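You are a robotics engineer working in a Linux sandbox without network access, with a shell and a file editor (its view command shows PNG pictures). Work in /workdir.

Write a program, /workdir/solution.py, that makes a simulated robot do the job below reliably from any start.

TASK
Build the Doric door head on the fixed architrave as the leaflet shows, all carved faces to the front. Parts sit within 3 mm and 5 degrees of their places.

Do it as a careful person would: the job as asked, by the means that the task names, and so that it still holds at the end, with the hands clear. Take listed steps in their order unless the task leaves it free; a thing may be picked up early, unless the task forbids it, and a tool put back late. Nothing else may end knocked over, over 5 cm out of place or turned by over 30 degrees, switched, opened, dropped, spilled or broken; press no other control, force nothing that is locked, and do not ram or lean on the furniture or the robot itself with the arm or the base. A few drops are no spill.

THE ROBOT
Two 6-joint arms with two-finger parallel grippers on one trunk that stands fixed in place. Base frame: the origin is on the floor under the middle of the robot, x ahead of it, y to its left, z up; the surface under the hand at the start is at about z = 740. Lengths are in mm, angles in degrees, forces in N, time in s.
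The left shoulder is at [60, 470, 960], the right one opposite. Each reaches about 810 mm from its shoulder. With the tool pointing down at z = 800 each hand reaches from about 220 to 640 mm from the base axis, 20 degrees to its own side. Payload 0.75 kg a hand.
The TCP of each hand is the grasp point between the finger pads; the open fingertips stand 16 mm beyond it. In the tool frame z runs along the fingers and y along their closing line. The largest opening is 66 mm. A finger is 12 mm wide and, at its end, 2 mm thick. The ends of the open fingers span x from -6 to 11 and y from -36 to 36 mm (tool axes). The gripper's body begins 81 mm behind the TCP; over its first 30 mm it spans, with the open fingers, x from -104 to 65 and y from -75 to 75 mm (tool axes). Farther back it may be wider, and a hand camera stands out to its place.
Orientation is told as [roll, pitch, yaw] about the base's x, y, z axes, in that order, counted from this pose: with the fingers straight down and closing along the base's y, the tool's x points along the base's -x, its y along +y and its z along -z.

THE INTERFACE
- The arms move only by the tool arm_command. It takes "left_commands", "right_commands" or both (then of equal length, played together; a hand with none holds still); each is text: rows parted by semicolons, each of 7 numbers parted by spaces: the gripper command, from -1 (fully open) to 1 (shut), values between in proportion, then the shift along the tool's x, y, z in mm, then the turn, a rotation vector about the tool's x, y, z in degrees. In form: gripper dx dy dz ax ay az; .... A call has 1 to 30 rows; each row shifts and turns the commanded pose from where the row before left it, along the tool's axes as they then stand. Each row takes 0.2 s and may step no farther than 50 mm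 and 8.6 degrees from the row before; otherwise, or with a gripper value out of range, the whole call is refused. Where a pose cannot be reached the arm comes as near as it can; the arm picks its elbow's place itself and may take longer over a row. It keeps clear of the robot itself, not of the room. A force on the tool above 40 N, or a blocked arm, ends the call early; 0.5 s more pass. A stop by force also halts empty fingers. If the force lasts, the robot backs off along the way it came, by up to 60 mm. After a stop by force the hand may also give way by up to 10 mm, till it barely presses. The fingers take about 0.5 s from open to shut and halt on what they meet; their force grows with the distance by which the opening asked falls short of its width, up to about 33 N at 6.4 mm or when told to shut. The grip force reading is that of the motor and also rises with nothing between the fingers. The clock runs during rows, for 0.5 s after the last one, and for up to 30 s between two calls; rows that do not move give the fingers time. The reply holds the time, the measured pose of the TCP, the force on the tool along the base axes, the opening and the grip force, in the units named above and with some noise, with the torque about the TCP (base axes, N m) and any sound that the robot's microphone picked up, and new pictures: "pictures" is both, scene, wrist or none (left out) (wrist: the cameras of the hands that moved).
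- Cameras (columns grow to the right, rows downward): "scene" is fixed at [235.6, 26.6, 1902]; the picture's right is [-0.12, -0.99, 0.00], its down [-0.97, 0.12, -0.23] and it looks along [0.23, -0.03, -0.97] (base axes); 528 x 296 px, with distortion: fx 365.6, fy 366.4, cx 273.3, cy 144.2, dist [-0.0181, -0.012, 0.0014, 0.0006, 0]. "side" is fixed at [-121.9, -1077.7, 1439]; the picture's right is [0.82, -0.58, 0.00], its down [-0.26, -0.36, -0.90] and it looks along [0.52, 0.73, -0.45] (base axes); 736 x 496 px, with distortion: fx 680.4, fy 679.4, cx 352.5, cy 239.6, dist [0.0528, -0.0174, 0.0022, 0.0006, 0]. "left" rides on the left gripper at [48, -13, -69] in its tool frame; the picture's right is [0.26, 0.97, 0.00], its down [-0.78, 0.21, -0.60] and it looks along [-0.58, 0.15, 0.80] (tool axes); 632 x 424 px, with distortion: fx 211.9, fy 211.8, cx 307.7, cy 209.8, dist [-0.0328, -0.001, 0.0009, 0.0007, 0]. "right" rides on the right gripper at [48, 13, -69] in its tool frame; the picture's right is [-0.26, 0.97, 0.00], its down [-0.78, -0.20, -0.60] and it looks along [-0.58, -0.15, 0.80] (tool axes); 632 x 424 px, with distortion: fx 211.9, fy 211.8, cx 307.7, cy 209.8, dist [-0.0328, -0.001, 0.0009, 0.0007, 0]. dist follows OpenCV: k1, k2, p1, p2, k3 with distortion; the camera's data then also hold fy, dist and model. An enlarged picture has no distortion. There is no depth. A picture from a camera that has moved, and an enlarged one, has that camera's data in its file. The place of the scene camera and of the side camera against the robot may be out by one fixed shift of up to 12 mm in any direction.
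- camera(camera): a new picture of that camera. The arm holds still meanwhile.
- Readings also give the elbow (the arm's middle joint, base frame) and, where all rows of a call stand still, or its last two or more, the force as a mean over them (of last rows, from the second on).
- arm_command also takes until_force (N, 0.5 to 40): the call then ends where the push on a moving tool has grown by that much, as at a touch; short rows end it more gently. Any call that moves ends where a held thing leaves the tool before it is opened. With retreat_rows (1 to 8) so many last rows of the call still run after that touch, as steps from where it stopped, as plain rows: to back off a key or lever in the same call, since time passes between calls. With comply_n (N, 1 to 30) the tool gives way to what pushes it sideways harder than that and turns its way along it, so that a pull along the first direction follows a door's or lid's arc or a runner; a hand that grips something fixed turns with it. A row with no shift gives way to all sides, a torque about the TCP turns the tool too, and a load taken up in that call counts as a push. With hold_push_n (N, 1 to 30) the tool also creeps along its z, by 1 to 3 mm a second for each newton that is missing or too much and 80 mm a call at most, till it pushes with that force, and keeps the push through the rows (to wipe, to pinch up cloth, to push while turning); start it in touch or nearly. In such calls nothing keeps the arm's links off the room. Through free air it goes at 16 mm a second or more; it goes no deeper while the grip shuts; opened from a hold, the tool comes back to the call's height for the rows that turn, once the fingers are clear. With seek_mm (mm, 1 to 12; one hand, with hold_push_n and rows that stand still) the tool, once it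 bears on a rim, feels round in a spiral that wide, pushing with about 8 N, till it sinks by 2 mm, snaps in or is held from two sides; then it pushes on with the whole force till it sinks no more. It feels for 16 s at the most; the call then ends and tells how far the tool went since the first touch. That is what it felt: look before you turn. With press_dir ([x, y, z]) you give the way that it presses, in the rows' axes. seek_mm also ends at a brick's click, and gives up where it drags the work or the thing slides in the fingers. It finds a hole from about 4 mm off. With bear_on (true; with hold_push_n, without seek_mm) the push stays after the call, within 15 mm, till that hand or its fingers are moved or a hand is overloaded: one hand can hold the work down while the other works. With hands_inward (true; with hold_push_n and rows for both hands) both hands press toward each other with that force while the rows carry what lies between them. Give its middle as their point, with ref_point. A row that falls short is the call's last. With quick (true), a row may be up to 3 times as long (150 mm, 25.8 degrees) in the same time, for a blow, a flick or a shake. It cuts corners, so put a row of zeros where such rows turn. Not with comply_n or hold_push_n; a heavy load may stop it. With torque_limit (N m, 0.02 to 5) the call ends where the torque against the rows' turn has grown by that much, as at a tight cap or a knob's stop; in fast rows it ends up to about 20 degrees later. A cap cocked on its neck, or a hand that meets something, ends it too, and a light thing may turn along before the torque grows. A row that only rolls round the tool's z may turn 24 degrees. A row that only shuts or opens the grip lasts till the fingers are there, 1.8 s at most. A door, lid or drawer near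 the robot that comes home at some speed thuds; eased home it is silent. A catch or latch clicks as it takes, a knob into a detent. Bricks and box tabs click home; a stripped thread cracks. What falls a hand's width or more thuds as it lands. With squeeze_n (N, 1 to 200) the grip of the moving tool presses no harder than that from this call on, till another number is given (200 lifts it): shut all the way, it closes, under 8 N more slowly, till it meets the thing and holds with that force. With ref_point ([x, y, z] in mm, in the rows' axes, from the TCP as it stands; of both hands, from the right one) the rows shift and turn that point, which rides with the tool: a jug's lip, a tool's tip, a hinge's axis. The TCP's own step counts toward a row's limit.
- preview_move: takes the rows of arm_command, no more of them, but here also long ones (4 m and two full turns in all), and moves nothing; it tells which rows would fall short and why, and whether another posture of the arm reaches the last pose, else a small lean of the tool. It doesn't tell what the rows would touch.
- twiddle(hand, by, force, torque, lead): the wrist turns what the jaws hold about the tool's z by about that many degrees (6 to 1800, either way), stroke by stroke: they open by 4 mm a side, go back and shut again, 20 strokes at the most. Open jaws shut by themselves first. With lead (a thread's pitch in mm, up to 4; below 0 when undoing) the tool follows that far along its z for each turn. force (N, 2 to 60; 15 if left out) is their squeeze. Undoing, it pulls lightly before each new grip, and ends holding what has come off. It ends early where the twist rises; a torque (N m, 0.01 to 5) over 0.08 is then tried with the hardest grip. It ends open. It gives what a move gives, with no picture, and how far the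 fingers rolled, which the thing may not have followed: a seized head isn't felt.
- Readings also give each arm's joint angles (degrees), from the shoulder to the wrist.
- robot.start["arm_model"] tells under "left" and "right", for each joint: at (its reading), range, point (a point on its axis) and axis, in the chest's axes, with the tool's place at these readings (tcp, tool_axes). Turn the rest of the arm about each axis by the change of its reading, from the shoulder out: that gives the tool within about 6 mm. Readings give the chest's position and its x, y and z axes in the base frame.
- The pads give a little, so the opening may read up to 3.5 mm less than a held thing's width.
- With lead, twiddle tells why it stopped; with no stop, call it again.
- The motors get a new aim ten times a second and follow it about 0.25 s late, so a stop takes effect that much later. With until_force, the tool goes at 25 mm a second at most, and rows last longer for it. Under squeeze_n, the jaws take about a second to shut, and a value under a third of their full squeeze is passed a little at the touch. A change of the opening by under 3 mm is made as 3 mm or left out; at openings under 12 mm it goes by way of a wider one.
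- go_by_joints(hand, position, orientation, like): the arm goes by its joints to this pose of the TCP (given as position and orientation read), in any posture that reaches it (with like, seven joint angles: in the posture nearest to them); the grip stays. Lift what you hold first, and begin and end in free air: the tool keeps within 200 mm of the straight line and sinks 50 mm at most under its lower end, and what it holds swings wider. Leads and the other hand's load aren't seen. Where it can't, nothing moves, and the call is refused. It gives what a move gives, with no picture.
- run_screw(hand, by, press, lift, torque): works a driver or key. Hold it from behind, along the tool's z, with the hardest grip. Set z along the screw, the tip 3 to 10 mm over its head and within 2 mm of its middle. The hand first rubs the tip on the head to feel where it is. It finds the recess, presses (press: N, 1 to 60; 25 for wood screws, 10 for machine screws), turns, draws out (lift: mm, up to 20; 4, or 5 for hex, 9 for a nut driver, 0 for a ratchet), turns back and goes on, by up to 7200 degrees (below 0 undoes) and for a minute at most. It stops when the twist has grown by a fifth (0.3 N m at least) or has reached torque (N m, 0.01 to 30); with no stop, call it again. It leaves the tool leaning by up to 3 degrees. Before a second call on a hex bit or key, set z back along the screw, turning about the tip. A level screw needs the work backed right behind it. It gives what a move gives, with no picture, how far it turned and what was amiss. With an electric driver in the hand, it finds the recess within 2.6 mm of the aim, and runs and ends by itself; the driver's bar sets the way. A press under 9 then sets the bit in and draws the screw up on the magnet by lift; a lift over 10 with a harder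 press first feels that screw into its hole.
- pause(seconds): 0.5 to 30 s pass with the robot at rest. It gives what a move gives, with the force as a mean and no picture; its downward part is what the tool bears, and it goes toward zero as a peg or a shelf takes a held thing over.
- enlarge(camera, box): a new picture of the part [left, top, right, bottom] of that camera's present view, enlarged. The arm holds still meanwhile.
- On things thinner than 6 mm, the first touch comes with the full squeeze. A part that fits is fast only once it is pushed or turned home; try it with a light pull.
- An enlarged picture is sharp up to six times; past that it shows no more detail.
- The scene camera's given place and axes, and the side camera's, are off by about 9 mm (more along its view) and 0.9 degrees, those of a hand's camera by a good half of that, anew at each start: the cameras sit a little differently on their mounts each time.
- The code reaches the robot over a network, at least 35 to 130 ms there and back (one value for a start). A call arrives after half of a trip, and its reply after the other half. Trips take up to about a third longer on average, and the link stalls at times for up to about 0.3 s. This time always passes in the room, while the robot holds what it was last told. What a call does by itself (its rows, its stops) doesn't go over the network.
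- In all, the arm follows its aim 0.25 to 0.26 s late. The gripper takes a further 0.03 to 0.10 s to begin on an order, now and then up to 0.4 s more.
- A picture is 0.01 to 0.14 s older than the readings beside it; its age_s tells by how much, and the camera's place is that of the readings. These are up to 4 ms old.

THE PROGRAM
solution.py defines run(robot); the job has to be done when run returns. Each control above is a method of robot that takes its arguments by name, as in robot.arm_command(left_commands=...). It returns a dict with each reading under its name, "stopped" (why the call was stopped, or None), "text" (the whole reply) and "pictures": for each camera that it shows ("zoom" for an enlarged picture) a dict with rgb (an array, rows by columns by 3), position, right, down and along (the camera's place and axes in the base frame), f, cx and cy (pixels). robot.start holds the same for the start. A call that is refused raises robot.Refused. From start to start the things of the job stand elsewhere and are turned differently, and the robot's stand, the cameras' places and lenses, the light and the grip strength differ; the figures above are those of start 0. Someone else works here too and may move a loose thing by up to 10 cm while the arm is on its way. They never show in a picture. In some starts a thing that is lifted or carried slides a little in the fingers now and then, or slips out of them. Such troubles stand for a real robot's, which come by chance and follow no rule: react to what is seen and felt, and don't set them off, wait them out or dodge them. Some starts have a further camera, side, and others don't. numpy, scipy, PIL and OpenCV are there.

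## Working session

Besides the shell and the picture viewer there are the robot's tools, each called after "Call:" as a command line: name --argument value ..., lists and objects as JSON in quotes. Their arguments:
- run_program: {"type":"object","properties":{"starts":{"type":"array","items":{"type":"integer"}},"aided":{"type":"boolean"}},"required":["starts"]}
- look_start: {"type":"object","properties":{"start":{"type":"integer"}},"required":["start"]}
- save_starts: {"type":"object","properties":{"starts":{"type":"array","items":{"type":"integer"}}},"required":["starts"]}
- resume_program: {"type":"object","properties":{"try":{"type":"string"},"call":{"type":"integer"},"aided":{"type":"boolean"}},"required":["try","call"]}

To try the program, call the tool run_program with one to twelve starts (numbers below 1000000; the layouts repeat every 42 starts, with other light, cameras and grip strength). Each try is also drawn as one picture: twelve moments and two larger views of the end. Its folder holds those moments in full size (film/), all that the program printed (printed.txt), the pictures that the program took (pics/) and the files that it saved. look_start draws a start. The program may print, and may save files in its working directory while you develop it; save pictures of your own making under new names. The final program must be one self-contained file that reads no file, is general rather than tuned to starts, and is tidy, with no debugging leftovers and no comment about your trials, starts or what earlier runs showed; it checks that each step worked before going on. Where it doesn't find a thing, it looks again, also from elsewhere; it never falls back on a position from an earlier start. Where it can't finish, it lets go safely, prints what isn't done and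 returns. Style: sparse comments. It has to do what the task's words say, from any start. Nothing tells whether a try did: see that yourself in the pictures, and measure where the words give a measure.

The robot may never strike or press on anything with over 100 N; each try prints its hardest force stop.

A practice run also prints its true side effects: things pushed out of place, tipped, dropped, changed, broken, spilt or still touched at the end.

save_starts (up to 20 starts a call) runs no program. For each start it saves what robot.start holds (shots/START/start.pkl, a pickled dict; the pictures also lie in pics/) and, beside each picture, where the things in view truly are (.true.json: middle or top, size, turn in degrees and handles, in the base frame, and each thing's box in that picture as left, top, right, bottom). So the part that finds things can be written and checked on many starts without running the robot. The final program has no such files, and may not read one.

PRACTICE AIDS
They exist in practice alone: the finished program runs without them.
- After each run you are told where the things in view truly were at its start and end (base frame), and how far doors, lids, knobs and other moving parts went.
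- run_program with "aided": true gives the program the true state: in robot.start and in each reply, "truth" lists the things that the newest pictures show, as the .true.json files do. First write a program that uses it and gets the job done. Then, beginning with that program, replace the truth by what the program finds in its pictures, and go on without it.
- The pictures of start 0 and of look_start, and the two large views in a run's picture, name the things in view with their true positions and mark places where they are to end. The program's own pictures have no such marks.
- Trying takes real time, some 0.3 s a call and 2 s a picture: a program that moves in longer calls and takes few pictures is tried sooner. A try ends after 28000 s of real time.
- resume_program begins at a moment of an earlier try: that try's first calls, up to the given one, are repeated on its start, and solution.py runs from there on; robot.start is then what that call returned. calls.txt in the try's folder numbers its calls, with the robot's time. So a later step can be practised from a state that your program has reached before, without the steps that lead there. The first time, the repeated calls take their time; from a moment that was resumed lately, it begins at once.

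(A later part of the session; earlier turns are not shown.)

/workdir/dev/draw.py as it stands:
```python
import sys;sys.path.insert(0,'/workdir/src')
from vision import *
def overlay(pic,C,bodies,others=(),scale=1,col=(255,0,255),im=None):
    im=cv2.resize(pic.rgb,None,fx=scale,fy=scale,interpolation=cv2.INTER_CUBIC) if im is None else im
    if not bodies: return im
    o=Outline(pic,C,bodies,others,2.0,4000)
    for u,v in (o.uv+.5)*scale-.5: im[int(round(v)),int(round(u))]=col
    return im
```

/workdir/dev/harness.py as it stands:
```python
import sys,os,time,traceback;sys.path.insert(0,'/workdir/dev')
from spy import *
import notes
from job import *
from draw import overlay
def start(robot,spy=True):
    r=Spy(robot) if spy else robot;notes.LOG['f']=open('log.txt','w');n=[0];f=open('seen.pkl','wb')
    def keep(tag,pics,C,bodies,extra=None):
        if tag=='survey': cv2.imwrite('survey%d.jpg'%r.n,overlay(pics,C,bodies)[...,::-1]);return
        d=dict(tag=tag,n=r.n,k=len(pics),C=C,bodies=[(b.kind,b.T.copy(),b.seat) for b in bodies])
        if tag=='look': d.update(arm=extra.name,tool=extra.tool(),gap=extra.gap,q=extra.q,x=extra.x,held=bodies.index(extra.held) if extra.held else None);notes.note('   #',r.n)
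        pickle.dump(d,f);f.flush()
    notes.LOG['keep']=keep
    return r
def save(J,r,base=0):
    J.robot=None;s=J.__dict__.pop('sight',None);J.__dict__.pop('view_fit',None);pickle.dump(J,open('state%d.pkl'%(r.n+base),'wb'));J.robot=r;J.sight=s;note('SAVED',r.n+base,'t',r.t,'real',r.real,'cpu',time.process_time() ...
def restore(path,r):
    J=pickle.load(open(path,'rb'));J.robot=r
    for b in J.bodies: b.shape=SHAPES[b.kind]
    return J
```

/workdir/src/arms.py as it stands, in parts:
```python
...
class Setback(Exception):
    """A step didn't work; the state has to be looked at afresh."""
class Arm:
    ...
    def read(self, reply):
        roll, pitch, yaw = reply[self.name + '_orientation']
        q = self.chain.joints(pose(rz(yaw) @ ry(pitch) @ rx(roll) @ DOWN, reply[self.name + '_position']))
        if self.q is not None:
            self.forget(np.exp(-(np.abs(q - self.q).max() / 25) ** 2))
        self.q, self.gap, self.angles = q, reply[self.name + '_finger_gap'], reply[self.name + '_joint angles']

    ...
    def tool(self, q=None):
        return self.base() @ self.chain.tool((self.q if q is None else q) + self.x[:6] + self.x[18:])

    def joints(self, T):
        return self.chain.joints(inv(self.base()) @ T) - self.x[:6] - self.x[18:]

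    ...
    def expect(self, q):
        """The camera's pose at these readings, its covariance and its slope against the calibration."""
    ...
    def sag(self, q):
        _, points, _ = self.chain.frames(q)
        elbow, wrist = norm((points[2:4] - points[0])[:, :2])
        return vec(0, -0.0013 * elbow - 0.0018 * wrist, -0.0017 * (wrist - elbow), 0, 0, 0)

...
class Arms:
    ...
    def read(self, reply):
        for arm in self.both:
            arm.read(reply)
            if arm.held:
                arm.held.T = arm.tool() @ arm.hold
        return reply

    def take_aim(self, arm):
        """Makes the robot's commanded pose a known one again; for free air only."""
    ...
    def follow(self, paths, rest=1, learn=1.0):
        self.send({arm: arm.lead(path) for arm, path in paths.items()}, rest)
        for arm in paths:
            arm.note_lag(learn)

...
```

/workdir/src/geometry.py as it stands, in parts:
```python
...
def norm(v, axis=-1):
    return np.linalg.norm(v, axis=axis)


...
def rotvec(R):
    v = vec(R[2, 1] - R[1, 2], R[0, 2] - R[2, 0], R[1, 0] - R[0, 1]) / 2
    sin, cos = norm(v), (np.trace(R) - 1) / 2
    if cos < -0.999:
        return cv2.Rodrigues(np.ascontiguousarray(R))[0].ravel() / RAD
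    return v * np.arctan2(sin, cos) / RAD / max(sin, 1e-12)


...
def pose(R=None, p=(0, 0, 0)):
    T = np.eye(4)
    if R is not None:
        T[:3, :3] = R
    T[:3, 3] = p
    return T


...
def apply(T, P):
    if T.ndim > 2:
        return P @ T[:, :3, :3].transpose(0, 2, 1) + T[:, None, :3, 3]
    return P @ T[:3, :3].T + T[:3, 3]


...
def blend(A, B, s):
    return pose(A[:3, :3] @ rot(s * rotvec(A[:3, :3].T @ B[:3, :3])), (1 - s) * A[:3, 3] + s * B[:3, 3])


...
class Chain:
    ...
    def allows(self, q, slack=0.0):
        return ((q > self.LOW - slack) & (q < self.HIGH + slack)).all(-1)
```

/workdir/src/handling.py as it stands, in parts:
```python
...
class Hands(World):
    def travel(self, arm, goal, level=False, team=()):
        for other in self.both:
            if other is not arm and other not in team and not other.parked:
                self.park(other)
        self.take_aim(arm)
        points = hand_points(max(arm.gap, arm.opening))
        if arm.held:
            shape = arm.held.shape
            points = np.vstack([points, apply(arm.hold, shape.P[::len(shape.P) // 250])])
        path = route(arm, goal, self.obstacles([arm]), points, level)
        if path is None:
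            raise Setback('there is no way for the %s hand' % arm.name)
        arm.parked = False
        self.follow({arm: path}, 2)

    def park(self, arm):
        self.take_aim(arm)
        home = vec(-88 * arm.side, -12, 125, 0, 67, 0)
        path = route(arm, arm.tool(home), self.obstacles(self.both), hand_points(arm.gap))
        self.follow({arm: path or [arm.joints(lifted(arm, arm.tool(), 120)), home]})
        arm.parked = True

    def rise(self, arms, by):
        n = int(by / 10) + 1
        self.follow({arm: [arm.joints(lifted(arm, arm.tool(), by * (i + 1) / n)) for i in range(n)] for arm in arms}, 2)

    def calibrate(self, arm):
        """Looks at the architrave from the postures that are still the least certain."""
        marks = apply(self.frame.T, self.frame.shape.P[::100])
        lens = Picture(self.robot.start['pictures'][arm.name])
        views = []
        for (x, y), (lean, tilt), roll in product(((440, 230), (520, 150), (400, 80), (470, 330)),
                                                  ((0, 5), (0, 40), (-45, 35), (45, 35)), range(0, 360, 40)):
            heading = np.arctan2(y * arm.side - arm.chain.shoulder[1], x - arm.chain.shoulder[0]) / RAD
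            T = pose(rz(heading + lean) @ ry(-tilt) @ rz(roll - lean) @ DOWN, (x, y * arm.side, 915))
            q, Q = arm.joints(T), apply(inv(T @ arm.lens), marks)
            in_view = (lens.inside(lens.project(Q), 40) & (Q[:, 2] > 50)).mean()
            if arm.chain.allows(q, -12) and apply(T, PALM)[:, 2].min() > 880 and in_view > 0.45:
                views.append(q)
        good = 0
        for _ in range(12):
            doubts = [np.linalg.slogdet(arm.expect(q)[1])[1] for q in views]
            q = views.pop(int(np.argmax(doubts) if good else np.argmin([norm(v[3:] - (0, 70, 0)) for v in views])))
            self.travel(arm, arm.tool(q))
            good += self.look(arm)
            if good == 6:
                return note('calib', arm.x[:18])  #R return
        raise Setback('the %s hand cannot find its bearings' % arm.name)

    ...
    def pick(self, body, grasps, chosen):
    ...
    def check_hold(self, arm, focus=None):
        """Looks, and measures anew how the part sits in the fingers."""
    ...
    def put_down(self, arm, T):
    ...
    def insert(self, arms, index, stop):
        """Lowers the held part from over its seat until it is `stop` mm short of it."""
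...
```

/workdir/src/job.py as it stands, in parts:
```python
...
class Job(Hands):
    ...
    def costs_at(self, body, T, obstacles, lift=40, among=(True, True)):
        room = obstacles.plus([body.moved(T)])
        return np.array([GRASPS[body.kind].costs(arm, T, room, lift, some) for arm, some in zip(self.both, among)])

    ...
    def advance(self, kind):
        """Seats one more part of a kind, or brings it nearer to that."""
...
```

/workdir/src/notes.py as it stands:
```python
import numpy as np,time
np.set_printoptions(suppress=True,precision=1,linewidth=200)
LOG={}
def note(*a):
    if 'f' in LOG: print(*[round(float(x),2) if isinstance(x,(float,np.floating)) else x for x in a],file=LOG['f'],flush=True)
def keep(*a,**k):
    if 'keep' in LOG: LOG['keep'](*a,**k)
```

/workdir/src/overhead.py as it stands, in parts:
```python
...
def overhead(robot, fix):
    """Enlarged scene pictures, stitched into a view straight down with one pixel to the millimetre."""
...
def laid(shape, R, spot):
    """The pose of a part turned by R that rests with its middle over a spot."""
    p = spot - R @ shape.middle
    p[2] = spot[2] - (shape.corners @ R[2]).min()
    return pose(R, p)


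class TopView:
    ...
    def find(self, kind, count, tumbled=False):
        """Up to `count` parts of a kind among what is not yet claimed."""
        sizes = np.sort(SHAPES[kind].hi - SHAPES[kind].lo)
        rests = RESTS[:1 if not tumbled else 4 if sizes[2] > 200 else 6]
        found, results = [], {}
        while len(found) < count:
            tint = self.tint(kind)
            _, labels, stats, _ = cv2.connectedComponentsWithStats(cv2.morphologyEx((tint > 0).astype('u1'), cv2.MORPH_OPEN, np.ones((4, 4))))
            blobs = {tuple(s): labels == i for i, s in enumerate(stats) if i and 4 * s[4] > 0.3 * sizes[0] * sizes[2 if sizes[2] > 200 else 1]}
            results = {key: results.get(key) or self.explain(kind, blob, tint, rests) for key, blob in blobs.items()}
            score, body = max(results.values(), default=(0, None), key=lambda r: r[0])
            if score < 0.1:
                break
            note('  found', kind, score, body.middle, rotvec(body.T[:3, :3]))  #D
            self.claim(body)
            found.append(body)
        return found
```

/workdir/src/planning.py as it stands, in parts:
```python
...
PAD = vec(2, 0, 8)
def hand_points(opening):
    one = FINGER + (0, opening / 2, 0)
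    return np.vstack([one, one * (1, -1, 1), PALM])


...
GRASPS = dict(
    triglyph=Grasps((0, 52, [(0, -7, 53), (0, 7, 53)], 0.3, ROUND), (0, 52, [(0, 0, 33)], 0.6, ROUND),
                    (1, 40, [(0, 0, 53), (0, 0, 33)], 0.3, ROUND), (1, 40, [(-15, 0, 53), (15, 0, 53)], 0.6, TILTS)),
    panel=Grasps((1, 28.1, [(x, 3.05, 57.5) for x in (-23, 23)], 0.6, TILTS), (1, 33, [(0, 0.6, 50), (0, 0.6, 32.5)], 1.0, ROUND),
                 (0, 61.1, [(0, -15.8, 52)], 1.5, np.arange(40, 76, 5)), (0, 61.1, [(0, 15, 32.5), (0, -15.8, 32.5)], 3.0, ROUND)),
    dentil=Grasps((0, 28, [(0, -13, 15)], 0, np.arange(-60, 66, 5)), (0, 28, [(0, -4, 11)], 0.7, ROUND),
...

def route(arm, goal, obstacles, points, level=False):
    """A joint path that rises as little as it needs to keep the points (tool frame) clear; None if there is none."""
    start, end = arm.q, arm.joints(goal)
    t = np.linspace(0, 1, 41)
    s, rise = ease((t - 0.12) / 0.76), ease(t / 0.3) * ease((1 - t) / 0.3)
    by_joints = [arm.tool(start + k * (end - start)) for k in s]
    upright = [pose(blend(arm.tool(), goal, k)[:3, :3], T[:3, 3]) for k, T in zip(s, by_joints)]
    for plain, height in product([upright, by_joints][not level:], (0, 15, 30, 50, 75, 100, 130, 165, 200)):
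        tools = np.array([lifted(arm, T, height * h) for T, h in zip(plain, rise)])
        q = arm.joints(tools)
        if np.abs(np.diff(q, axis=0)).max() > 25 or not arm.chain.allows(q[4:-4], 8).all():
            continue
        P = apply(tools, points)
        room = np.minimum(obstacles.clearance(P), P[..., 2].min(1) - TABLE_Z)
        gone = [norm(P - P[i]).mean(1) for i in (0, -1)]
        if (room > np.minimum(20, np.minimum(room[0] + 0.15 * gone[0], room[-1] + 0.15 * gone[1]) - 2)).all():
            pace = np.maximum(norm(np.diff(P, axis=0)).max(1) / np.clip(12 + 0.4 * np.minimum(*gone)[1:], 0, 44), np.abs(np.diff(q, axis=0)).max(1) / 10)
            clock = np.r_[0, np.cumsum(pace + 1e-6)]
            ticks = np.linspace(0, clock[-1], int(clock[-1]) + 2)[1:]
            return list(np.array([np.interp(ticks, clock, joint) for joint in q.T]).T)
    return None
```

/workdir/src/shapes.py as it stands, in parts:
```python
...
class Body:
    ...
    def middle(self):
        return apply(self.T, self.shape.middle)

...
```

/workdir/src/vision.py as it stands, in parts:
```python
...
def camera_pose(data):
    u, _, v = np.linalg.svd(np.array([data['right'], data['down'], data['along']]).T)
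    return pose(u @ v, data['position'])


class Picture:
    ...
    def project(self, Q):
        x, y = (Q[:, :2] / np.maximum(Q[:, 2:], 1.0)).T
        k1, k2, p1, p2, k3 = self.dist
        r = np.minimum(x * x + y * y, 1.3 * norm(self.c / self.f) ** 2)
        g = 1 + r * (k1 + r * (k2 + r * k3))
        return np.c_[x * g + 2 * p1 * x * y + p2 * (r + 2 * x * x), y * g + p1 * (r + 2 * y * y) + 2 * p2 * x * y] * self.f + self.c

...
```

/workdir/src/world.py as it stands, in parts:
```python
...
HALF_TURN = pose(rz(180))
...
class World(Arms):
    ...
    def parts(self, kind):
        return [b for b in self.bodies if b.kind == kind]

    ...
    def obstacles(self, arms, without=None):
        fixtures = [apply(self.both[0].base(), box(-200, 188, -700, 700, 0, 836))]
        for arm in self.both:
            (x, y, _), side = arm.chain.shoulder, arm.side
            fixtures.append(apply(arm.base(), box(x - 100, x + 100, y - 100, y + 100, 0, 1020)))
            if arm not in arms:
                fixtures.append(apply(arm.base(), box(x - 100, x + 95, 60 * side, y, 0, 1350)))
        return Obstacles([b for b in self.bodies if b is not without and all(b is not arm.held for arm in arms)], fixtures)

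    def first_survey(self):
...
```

```bash
cd /workdir; python - <<'EOF'
s=open('src/overhead.py').read()
s=s.replace('''            found.append(body)
''','''            found.append(body)
            results = {key: r for key, r in results.items() if r[1] is None or norm(r[1].middle - body.middle) > 2 * sizes[2]}
''')
open('src/overhead.py','w').write(s)
s=open('src/planning.py').read()
s=s.replace('''        if np.abs(np.diff(q, axis=0)).max() > 25 or not arm.chain.allows(q[4:-4], 8).all():
''','''        if np.abs(np.diff(q, axis=0)).max() > 25 or not arm.chain.allows(q[4:-4], 8).all():
            if height == 0: note('   route joints', np.abs(np.diff(q, axis=0)).max(), q.min(0), q.max(0))  #D
''')
s=s.replace('''    return None
''','''        if height in (0, 200): note('   route room', height, room[::3]) if LOG.get('route') else 0  #D
    return None
''')
open('src/planning.py','w').write(s)
EOF
cat > /tmp/a.py <<'EOF'
import sys,time;sys.path.insert(0,'/workdir/dev')
from harness import *
notes.LOG['f']=sys.stdout;notes.LOG['route']=1
J=restore('/workdir/runs/014_start10/state114.pkl',None)
def send(aims,rest=1):
    for a,p in aims.items(): a.q=p[-1]-a.sag(p[-1]);a.aim=p[-1];print(len(p),p[-1])
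J.send=send;J.take_aim=lambda a:0
try: J.advance('triglyph')
except Exception as e: print(e)
EOF
python /tmp/a.py
```

```text
PLAN triglyph 0 2.45 14.36 1.23 1.22 False
PICK triglyph [277.1   0.2 778.7] [('l', np.int64(52), array([ 0., -7., 53.]), array([-0.3, -0.2, -0.9]))]
12 [ 88.2 -13.2 124.5   0.2  67.2   0.2]
   route room 0 [30.  30.  30.  30.  30.  30.  30.  11.  -0.9 12.5 30.  28.8 29.6 29.6]
   route room 200 [30.  30.  30.  30.  30.  30.  30.  11.  -0.9 12.5 30.  30.  30.  30. ]
there is no way for the left hand
```

```bash
cd /workdir; python - <<'EOF'
s=open('src/planning.py').read()
s=s.replace('''def route(arm, goal, obstacles, points, level=False):''','''def route(arm, start, end, obstacles, points, level=False):''')
s=s.replace('''    start, end = arm.q, arm.joints(goal)
''','')
s=s.replace("upright = [pose(blend(arm.tool(), goal, k)[:3, :3]","upright = [pose(blend(by_joints[0], by_joints[-1], k)[:3, :3]")
s=s.replace("            if height == 0: note('   route joints', np.abs(np.diff(q, axis=0)).max(), q.min(0), q.max(0))  #D\n","")
open('src/planning.py','w').write(s)
s=open('src/world.py').read()
s=s.replace("box(x - 100, x + 95, 60 * side, y, 0, 1350)","box(x - 100, x + 85, 120 * side, y, 0, 1350)")
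open('src/world.py','w').write(s)
s=open('src/handling.py').read()
a=s.index("        self.take_aim(arm)\n        points");b=s.index("    def rise(")
s=s[:a]+'''        self.take_aim(arm)
        points = hand_points(max(arm.gap, arm.opening))
        if arm.held:
            shape = arm.held.shape
            points = np.vstack([points, apply(arm.hold, shape.P[::len(shape.P) // 250])])
        obstacles, end = self.obstacles([arm, *team]), arm.joints(goal)
        via = np.r_[-40 * arm.side, 5, 90, 0, 70, (arm.q[5] + end[5]) / 2]
        for stations in ([arm.q, end], [arm.q, via, end]):
            legs = [route(arm, a, b, obstacles, points, level) for a, b in zip(stations, stations[1:])]
            if all(legs):
                arm.parked = False
                return self.follow({arm: sum(legs, [])}, 2)
        raise Setback('there is no way for the %s hand' % arm.name)

    def park(self, arm):
        self.travel(arm, arm.tool(vec(-90 * arm.side, -20, 135, 0, 65, 0)), team=self.both)
        arm.parked = True

'''+s[b:]
open('src/handling.py','w').write(s)
EOF
cat > solution.py <<'EOF'
import sys;sys.path.insert(0,'/workdir/dev')
from harness import *
def run(robot):
    r=start(robot);J=Job(r)
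    for a in J.both: J.park(a)
    J.first_survey()
    for a in J.both[::-1]: J.calibrate(a)
    L,R=J.both;out=[]
    try:
        for kind,off in (('band',-45),('corona',-30),('crown',0)):
            save(J,r);b=J.parts(kind)[0];b.facing=99
            if b.T[1,1]<0: b.T=b.T@HALF_TURN
            G=GRASPS[kind];c=J.costs_at(b,b.T,J.obstacles(J.both,b))[0]-G.risk+np.abs(apply(G.T,PAD[None])[:,0,0]-off)+5*((b.T@G.T)[:,0,0]>0)
            J.pick(b,G,{L:c.argmin()});T0=b.T.copy();T0[2,3]=740;T0=laid(b.shape,rz(rotvec(T0[:3,:3])[2]),np.r_[b.middle[:2],740])
            J.check_hold(L)
            J.travel(L,pose(rz(-90),(400,40,1050))@inv(L.hold),level=True);J.check_hold(L)
            for p,turn in (((400,-200,920),0),((400,-60,920),-20),((400,60,900),-20),((400,-290,1085),20)):
                J.travel(R,pose(rx(-turn)@np.array([[0,0,-1.],[-1,0,0],[0,1,0]]).T,p),team=J.both)
                d=r.camera(camera='right')['pictures']['right'];q=R.chain.joints(camera_pose(d)@inv(R.lens));C=R.expect(q)[0];z=[]
                for x in (-170,-57,57,170,210):
                    uv=Picture(d).project(apply(inv(C)@b.T,vec(x,0,0)[None]))[0]
                    if 60<uv[0]<570 and 40<uv[1]<380:
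                        u,v=np.clip(uv-(105,70),0,(420,282)).astype(int).tolist();z.append(r.enlarge(camera='right',box=[u,v,u+210,v+141])['pictures']['zoom'])
                out.append(dict(kind=kind,T=b.T.copy(),C=C,pics=[d]+z));pickle.dump(out,open('under.pkl','wb'))
            J.travel(R,pose(np.array([[0,0,-1.],[-1,0,0],[0,1,0]]).T,(380,-300,950)),team=J.both);J.park(R)
            J.put_down(L,T0)
    except Exception: note(traceback.format_exc())
EOF
```

```text
(no output)
```

Call:
run_program --starts '[0]'

```text
start 0: the program ran to its end; ended at 138 s after 56 calls; force stops 0; side effects: head band is still touched; picture: runs/015_start0/film.png
truly, at the start (base frame, mm): grooved triglyph middle [380.0, -336.0, 779.0], turned -71.0 degrees; grooved triglyph middle [420.0, -445.0, 779.0], turned -90.0 degrees; grooved triglyph middle [492.0, -330.0, 779.0], turned -100.0 degrees; grooved triglyph middle [573.0, -412.0, 779.0], turned -114.0 degrees; rosette panel middle [695.0, -222.0, 773.0], turned -124.0 degrees; rosette panel middle [640.0, -319.0, 773.0], turned -115.0 degrees; rosette panel middle [682.0, -431.0, 773.0], turned -105.0 degrees; slotted dentil band middle [557.0, 266.0, 762.0], turned -1.0 degrees; dovetailed dentil middle [486.0, 187.0, 751.0], turned -120.0 degrees; dovetailed dentil middle [398.0, 104.0, 751.0], turned -102.0 degrees; dovetailed dentil middle [502.0, 134.0, 751.0], turned -88.0 degrees; dovetailed dentil middle [513.0, 39.0, 751.0], turned -90.0 degrees; dovetailed dentil middle [414.0, 43.0, 751.0], turned -108.0 degrees; dovetailed dentil middle [412.0, -102.0, 751.0], turned -102.0 degrees; dovetailed dentil middle [446.0, -163.0, 751.0], turned -74.0 degrees; dovetailed dentil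 middle [372.0, -209.0, 751.0], turned -67.0 degrees
truly, at the end (base frame, mm): grooved triglyph middle [380.0, -336.0, 779.0], turned -71.0 degrees; grooved triglyph middle [420.0, -445.0, 779.0], turned -90.0 degrees; grooved triglyph middle [492.0, -330.0, 779.0], turned -100.0 degrees; grooved triglyph middle [573.0, -412.0, 779.0], turned -114.0 degrees; rosette panel middle [695.0, -222.0, 773.0], turned -124.0 degrees; rosette panel middle [640.0, -319.0, 773.0], turned -115.0 degrees; rosette panel middle [682.0, -431.0, 773.0], turned -105.0 degrees; slotted dentil band middle [556.0, 265.0, 786.0], turned -1.0 degrees; dovetailed dentil middle [486.0, 187.0, 751.0], turned -120.0 degrees; dovetailed dentil middle [398.0, 104.0, 751.0], turned -102.0 degrees; dovetailed dentil middle [502.0, 134.0, 751.0], turned -88.0 degrees; dovetailed dentil middle [513.0, 39.0, 751.0], turned -90.0 degrees; dovetailed dentil middle [414.0, 43.0, 751.0], turned -108.0 degrees; dovetailed dentil middle [412.0, -102.0, 751.0], turned -102.0 degrees; dovetailed dentil middle [446.0, -163.0, 751.0], turned -74.0 degrees; dovetailed dentil middle [372.0, -209.0, 751.0], turned -67.0 degrees
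```

```bash
cd /workdir; sed -n '/SAVED/,$p' runs/015_start0/log.txt | grep -v "   #" | cut -c1-170 | head -70
```

```text
SAVED 50 t 127.6 real 86.03 cpu 28.57
PICK band [554.3 266.6 762. ] [('l', np.int64(42), array([-45.,   0.,  28.]), array([ 0.,  0., -1.]))]
  look l blur 1.18 score 0.41 730 [-0.4  0.3  0.1  0.1  0.1 -0. ] []
  refit band 0.69 285 [ 0.1 -0.3  0.1  0.   0.1 -0.1]
   settle l [ 0.1  0.2 -1.4  0.  -0.  -0.5]
  gaps [41.8]
  look l blur 0.7 score 0.42 653 [ 0.1  0.   0.1 -0.   0.   0. ] []
  refit band 0.69 281 [ 0.2 -1.   0.3  0.2 -0.4 -0.3]
Traceback (most recent call last):
  File "solution.py", line 16, in run
    J.travel(L,pose(rz(-90),(400,40,1050))@inv(L.hold),level=True);J.check_hold(L)
    ~~~~~~~~^^^^^^^^^^^^^^^^^^^^^^^^^^^^^^^^^^^^^^^^^^^^^^^^^^^^^^
  File "/workdir/src/handling.py", line 23, in travel
    raise Setback('there is no way for the %s hand' % arm.name)
arms.Setback: there is no way for the left hand
```

```bash
cd /workdir; python - <<'EOF'
s=open('solution.py').read()
a=s.index("    r=start(robot)");b=s.index("    L,R=J.both")
s=s[:a]+"    r=start(robot);J=restore('/workdir/runs/015_start0/state50.pkl',r)\n"+s[b:]
s=s.replace("+5*((b.T@G.T)[:,0,0]>0)","+J.costs_at(b,pose(rz(-90),(400,40,1050)),J.obstacles(J.both,b),0)[0]")
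s=s.replace("save(J,r)","save(J,r,50)")
open('solution.py','w').write(s)
EOF
sed -n '48,53p' runs/015_start0/calls.txt | cut -c1-150
```

```text
48 121.4 s camera
49 127.6 s arm_command
50 127.7 s camera
51 132.4 s arm_command
52 132.4 s camera
53 134.4 s arm_command
```

Call:
resume_program --try "015_start0" --call 50

```text
start 0: the program ran to its end; ended at 205 s after 57 calls; force stops 0; side effects: none; picture: runs/016_start0/film.png
truly, at the start (base frame, mm): grooved triglyph middle [380.0, -336.0, 779.0], turned -71.0 degrees; grooved triglyph middle [420.0, -445.0, 779.0], turned -90.0 degrees; grooved triglyph middle [492.0, -330.0, 779.0], turned -100.0 degrees; grooved triglyph middle [573.0, -412.0, 779.0], turned -114.0 degrees; rosette panel middle [695.0, -222.0, 773.0], turned -124.0 degrees; rosette panel middle [640.0, -319.0, 773.0], turned -115.0 degrees; rosette panel middle [682.0, -431.0, 773.0], turned -105.0 degrees; slotted dentil band middle [557.0, 266.0, 762.0], turned -1.0 degrees; dovetailed dentil middle [486.0, 187.0, 751.0], turned -120.0 degrees; dovetailed dentil middle [398.0, 104.0, 751.0], turned -102.0 degrees; dovetailed dentil middle [502.0, 134.0, 751.0], turned -88.0 degrees; dovetailed dentil middle [513.0, 39.0, 751.0], turned -90.0 degrees; dovetailed dentil middle [414.0, 43.0, 751.0], turned -108.0 degrees; dovetailed dentil middle [412.0, -102.0, 751.0], turned -102.0 degrees; dovetailed dentil middle [446.0, -163.0, 751.0], turned -74.0 degrees; dovetailed dentil middle [372.0, -209.0, 751.0], turned -67.0 degrees
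truly, at the end (base frame, mm): grooved triglyph middle [380.0, -336.0, 779.0], turned -71.0 degrees; grooved triglyph middle [420.0, -445.0, 779.0], turned -90.0 degrees; grooved triglyph middle [492.0, -330.0, 779.0], turned -100.0 degrees; grooved triglyph middle [573.0, -412.0, 779.0], turned -114.0 degrees; rosette panel middle [695.0, -222.0, 773.0], turned -124.0 degrees; rosette panel middle [640.0, -319.0, 773.0], turned -115.0 degrees; rosette panel middle [682.0, -431.0, 773.0], turned -105.0 degrees; slotted dentil band middle [557.0, 265.0, 762.0], turned -1.0 degrees; dovetailed dentil middle [486.0, 187.0, 751.0], turned -120.0 degrees; dovetailed dentil middle [398.0, 104.0, 751.0], turned -102.0 degrees; dovetailed dentil middle [502.0, 134.0, 751.0], turned -88.0 degrees; dovetailed dentil middle [513.0, 39.0, 751.0], turned -90.0 degrees; dovetailed dentil middle [414.0, 43.0, 751.0], turned -108.0 degrees; dovetailed dentil middle [412.0, -102.0, 751.0], turned -102.0 degrees; dovetailed dentil middle [446.0, -163.0, 751.0], turned -74.0 degrees; dovetailed dentil middle [372.0, -209.0, 751.0], turned -67.0 degrees
```

```bash
cd /workdir; ls -d runs/016*; sed -n '/SAVED/,$p' runs/016*/log.txt | grep -v "   #" | cut -c1-170 | head -70
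```

```text
runs/016_start0
SAVED 50 t 0 real 0 cpu 1.16
PICK band [554.3 266.6 762. ] [('l', np.int64(42), array([-45.,   0.,  28.]), array([ 0.3, -0. , -0.9]))]
  look l blur 1.08 score 0.42 682 [-0.3  0.3  0.3  0.1  0.  -0. ] []
  refit band 0.68 236 [-0.1 -0.2  0.3  0.1  0.  -0.1]
   settle l [-0.1  0.9 -0.4  0.1 -0.1 -0.1]
  gaps [41.8]
  look l blur 0.67 score 0.44 664 [-0.1  0.  -0.1 -0.   0.  -0. ] []
  refit band 0.64 225 [ 0.1 -0.5  0.2 -0.1 -0.2  0.1]
  look l blur 1.07 score 0.31 12 [-0.  -0.1  0.1 -0.  -0.  -0. ] []
  refit band 0.57 225 [-0.  -0.3 -0.3 -0.   0.  -0.1]
PUT band [552.3 266.2 740. ] [ 0.  0. -1.]
  look l blur 1.02 score 0.43 662 [-0.1  0.2  0.1 -0.  -0.  -0. ] []
  refit band 0.64 227 [-0.5  0.2 -1.1 -0.2  0.3  0.1]
  look l blur 0.63 score 0.43 660 [-0.1  0.1  0.   0.   0.  -0. ] []
  refit band 0.69 236 [-0.1  0.4  0.4  0.1 -0.  -0.1]
SAVED 93 t 185.7 real 62.84 cpu 2.92
PICK corona [713.6 359.6 753. ] [('l', np.int64(58), array([-30. ,   0. ,  13.5]), array([ 0.3, -0. , -0.9]))]
  look l blur 1.28 score 0.54 257 [-0.3  0.8 -0.  -0.1  0.   0. ] []
  refit corona 0.64 296 [-0.4  0.4  0.5  0.   0.1 -0. ]
   settle l [ 0.6 -1.2 -0.3 -0.   0.1  0.5]
   settle l [ 1.5 -0.8  3.2  0.2 -0.3  0.2]
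   settle l [-2.5  0.6 -2.1  0.6  0.4  0.1]
   settle l [-1.6 -0.5 -1.1 -0.1 -0.2  0.1]
   settle l [ 0.1 -1.1  1.5 -0.1 -0.4 -0. ]
   settle l [ 0.8  0.5 -1.7 -0.2 -0.1  0.2]
   settle l [ 0.3  0.3  1.6 -0.3  0.2 -0.4]
   settle l [ 0.1  0.2 -0.4 -0.4 -0.  -0.2]
  gaps [58.0]
  look l blur 0.77 score 0.41 242 [-0.1  0.3 -0.2 -0.1  0.   0. ] []
  refit corona 0.65 237 [-0.5 -0.1 -0.1 -0.7 -0.3  0.2]
Traceback (most recent call last):
  File "solution.py", line 13, in run
    J.travel(L,pose(rz(-90),(400,40,1050))@inv(L.hold),level=True);J.check_hold(L)
    ~~~~~~~~^^^^^^^^^^^^^^^^^^^^^^^^^^^^^^^^^^^^^^^^^^^^^^^^^^^^^^
  File "/workdir/src/handling.py", line 22, in travel
    return self.follow({arm: sum(legs, [])}, 2)
           ~~~~~~~~~~~^^^^^^^^^^^^^^^^^^^^^^^^^
  File "/workdir/src/arms.py", line 158, in follow
    self.send({arm: arm.lead(path) for arm, path in paths.items()}, rest)
    ~~~~~~~~~^^^^^^^^^^^^^^^^^^^^^^^^^^^^^^^^^^^^^^^^^^^^^^^^^^^^^^^^^^^^
  File "/workdir/src/arms.py", line 155, in send
    raise Setback('a move was stopped: %s' % reply['stopped'])
arms.Setback: a move was stopped: stopped in row 11 (left hand): the held thing left the tool; the commanded pose is now the measured one
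```

```bash
cd /workdir; ls; wc -l src/*.py dev/*.py; ls runs; cat solution.py
```

```text
dev
mont.py
ortho.py
pics
runs
shots
solution.py
src
start0
v
   185 src/arms.py
   143 src/geometry.py
   186 src/handling.py
    71 src/job.py
     7 src/notes.py
   131 src/overhead.py
   146 src/planning.py
   199 src/shapes.py
   211 src/vision.py
   149 src/world.py
    63 dev/ba.py
    50 dev/dims.py
     8 dev/draw.py
    20 dev/harness.py
   120 dev/kin.py
    64 dev/rig.py
    14 dev/show.py
    25 dev/spy.py
   359 dev/vis.py
  2151 total
002_start0
003_start1
004_start0
005_start0
005_start1
006_start0
007_start0
007_start1
008_start0
009_start6
010_start0
010_start12
010_start8
010_start9
011_start0
012_start0
013_start1
013_start10
013_start5
014_start10
014_start5
015_start0
016_start0
import sys;sys.path.insert(0,'/workdir/dev')
from harness import *
def run(robot):
    r=start(robot);J=restore('/workdir/runs/015_start0/state50.pkl',r)
    L,R=J.both;out=[]
    try:
        for kind,off in (('band',-45),('corona',-30),('crown',0)):
            save(J,r,50);b=J.parts(kind)[0];b.facing=99
            if b.T[1,1]<0: b.T=b.T@HALF_TURN
            G=GRASPS[kind];c=J.costs_at(b,b.T,J.obstacles(J.both,b))[0]-G.risk+np.abs(apply(G.T,PAD[None])[:,0,0]-off)+J.costs_at(b,pose(rz(-90),(400,40,1050)),J.obstacles(J.both,b),0)[0]
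            J.pick(b,G,{L:c.argmin()});T0=b.T.copy();T0[2,3]=740;T0=laid(b.shape,rz(rotvec(T0[:3,:3])[2]),np.r_[b.middle[:2],740])
            J.check_hold(L)
            J.travel(L,pose(rz(-90),(400,40,1050))@inv(L.hold),level=True);J.check_hold(L)
            for p,turn in (((400,-200,920),0),((400,-60,920),-20),((400,60,900),-20),((400,-290,1085),20)):
                J.travel(R,pose(rx(-turn)@np.array([[0,0,-1.],[-1,0,0],[0,1,0]]).T,p),team=J.both)
                d=r.camera(camera='right')['pictures']['right'];q=R.chain.joints(camera_pose(d)@inv(R.lens));C=R.expect(q)[0];z=[]
                for x in (-170,-57,57,170,210):
                    uv=Picture(d).project(apply(inv(C)@b.T,vec(x,0,0)[None]))[0]
                    if 60<uv[0]<570 and 40<uv[1]<380:
                        u,v=np.clip(uv-(105,70),0,(420,282)).astype(int).tolist();z.append(r.enlarge(camera='right',box=[u,v,u+210,v+141])['pictures']['zoom'])
                out.append(dict(kind=kind,T=b.T.copy(),C=C,pics=[d]+z));pickle.dump(out,open('under.pkl','wb'))
            J.travel(R,pose(np.array([[0,0,-1.],[-1,0,0],[0,1,0]]).T,(380,-300,950)),team=J.both);J.park(R)
            J.put_down(L,T0)
    except Exception: note(traceback.format_exc())
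```

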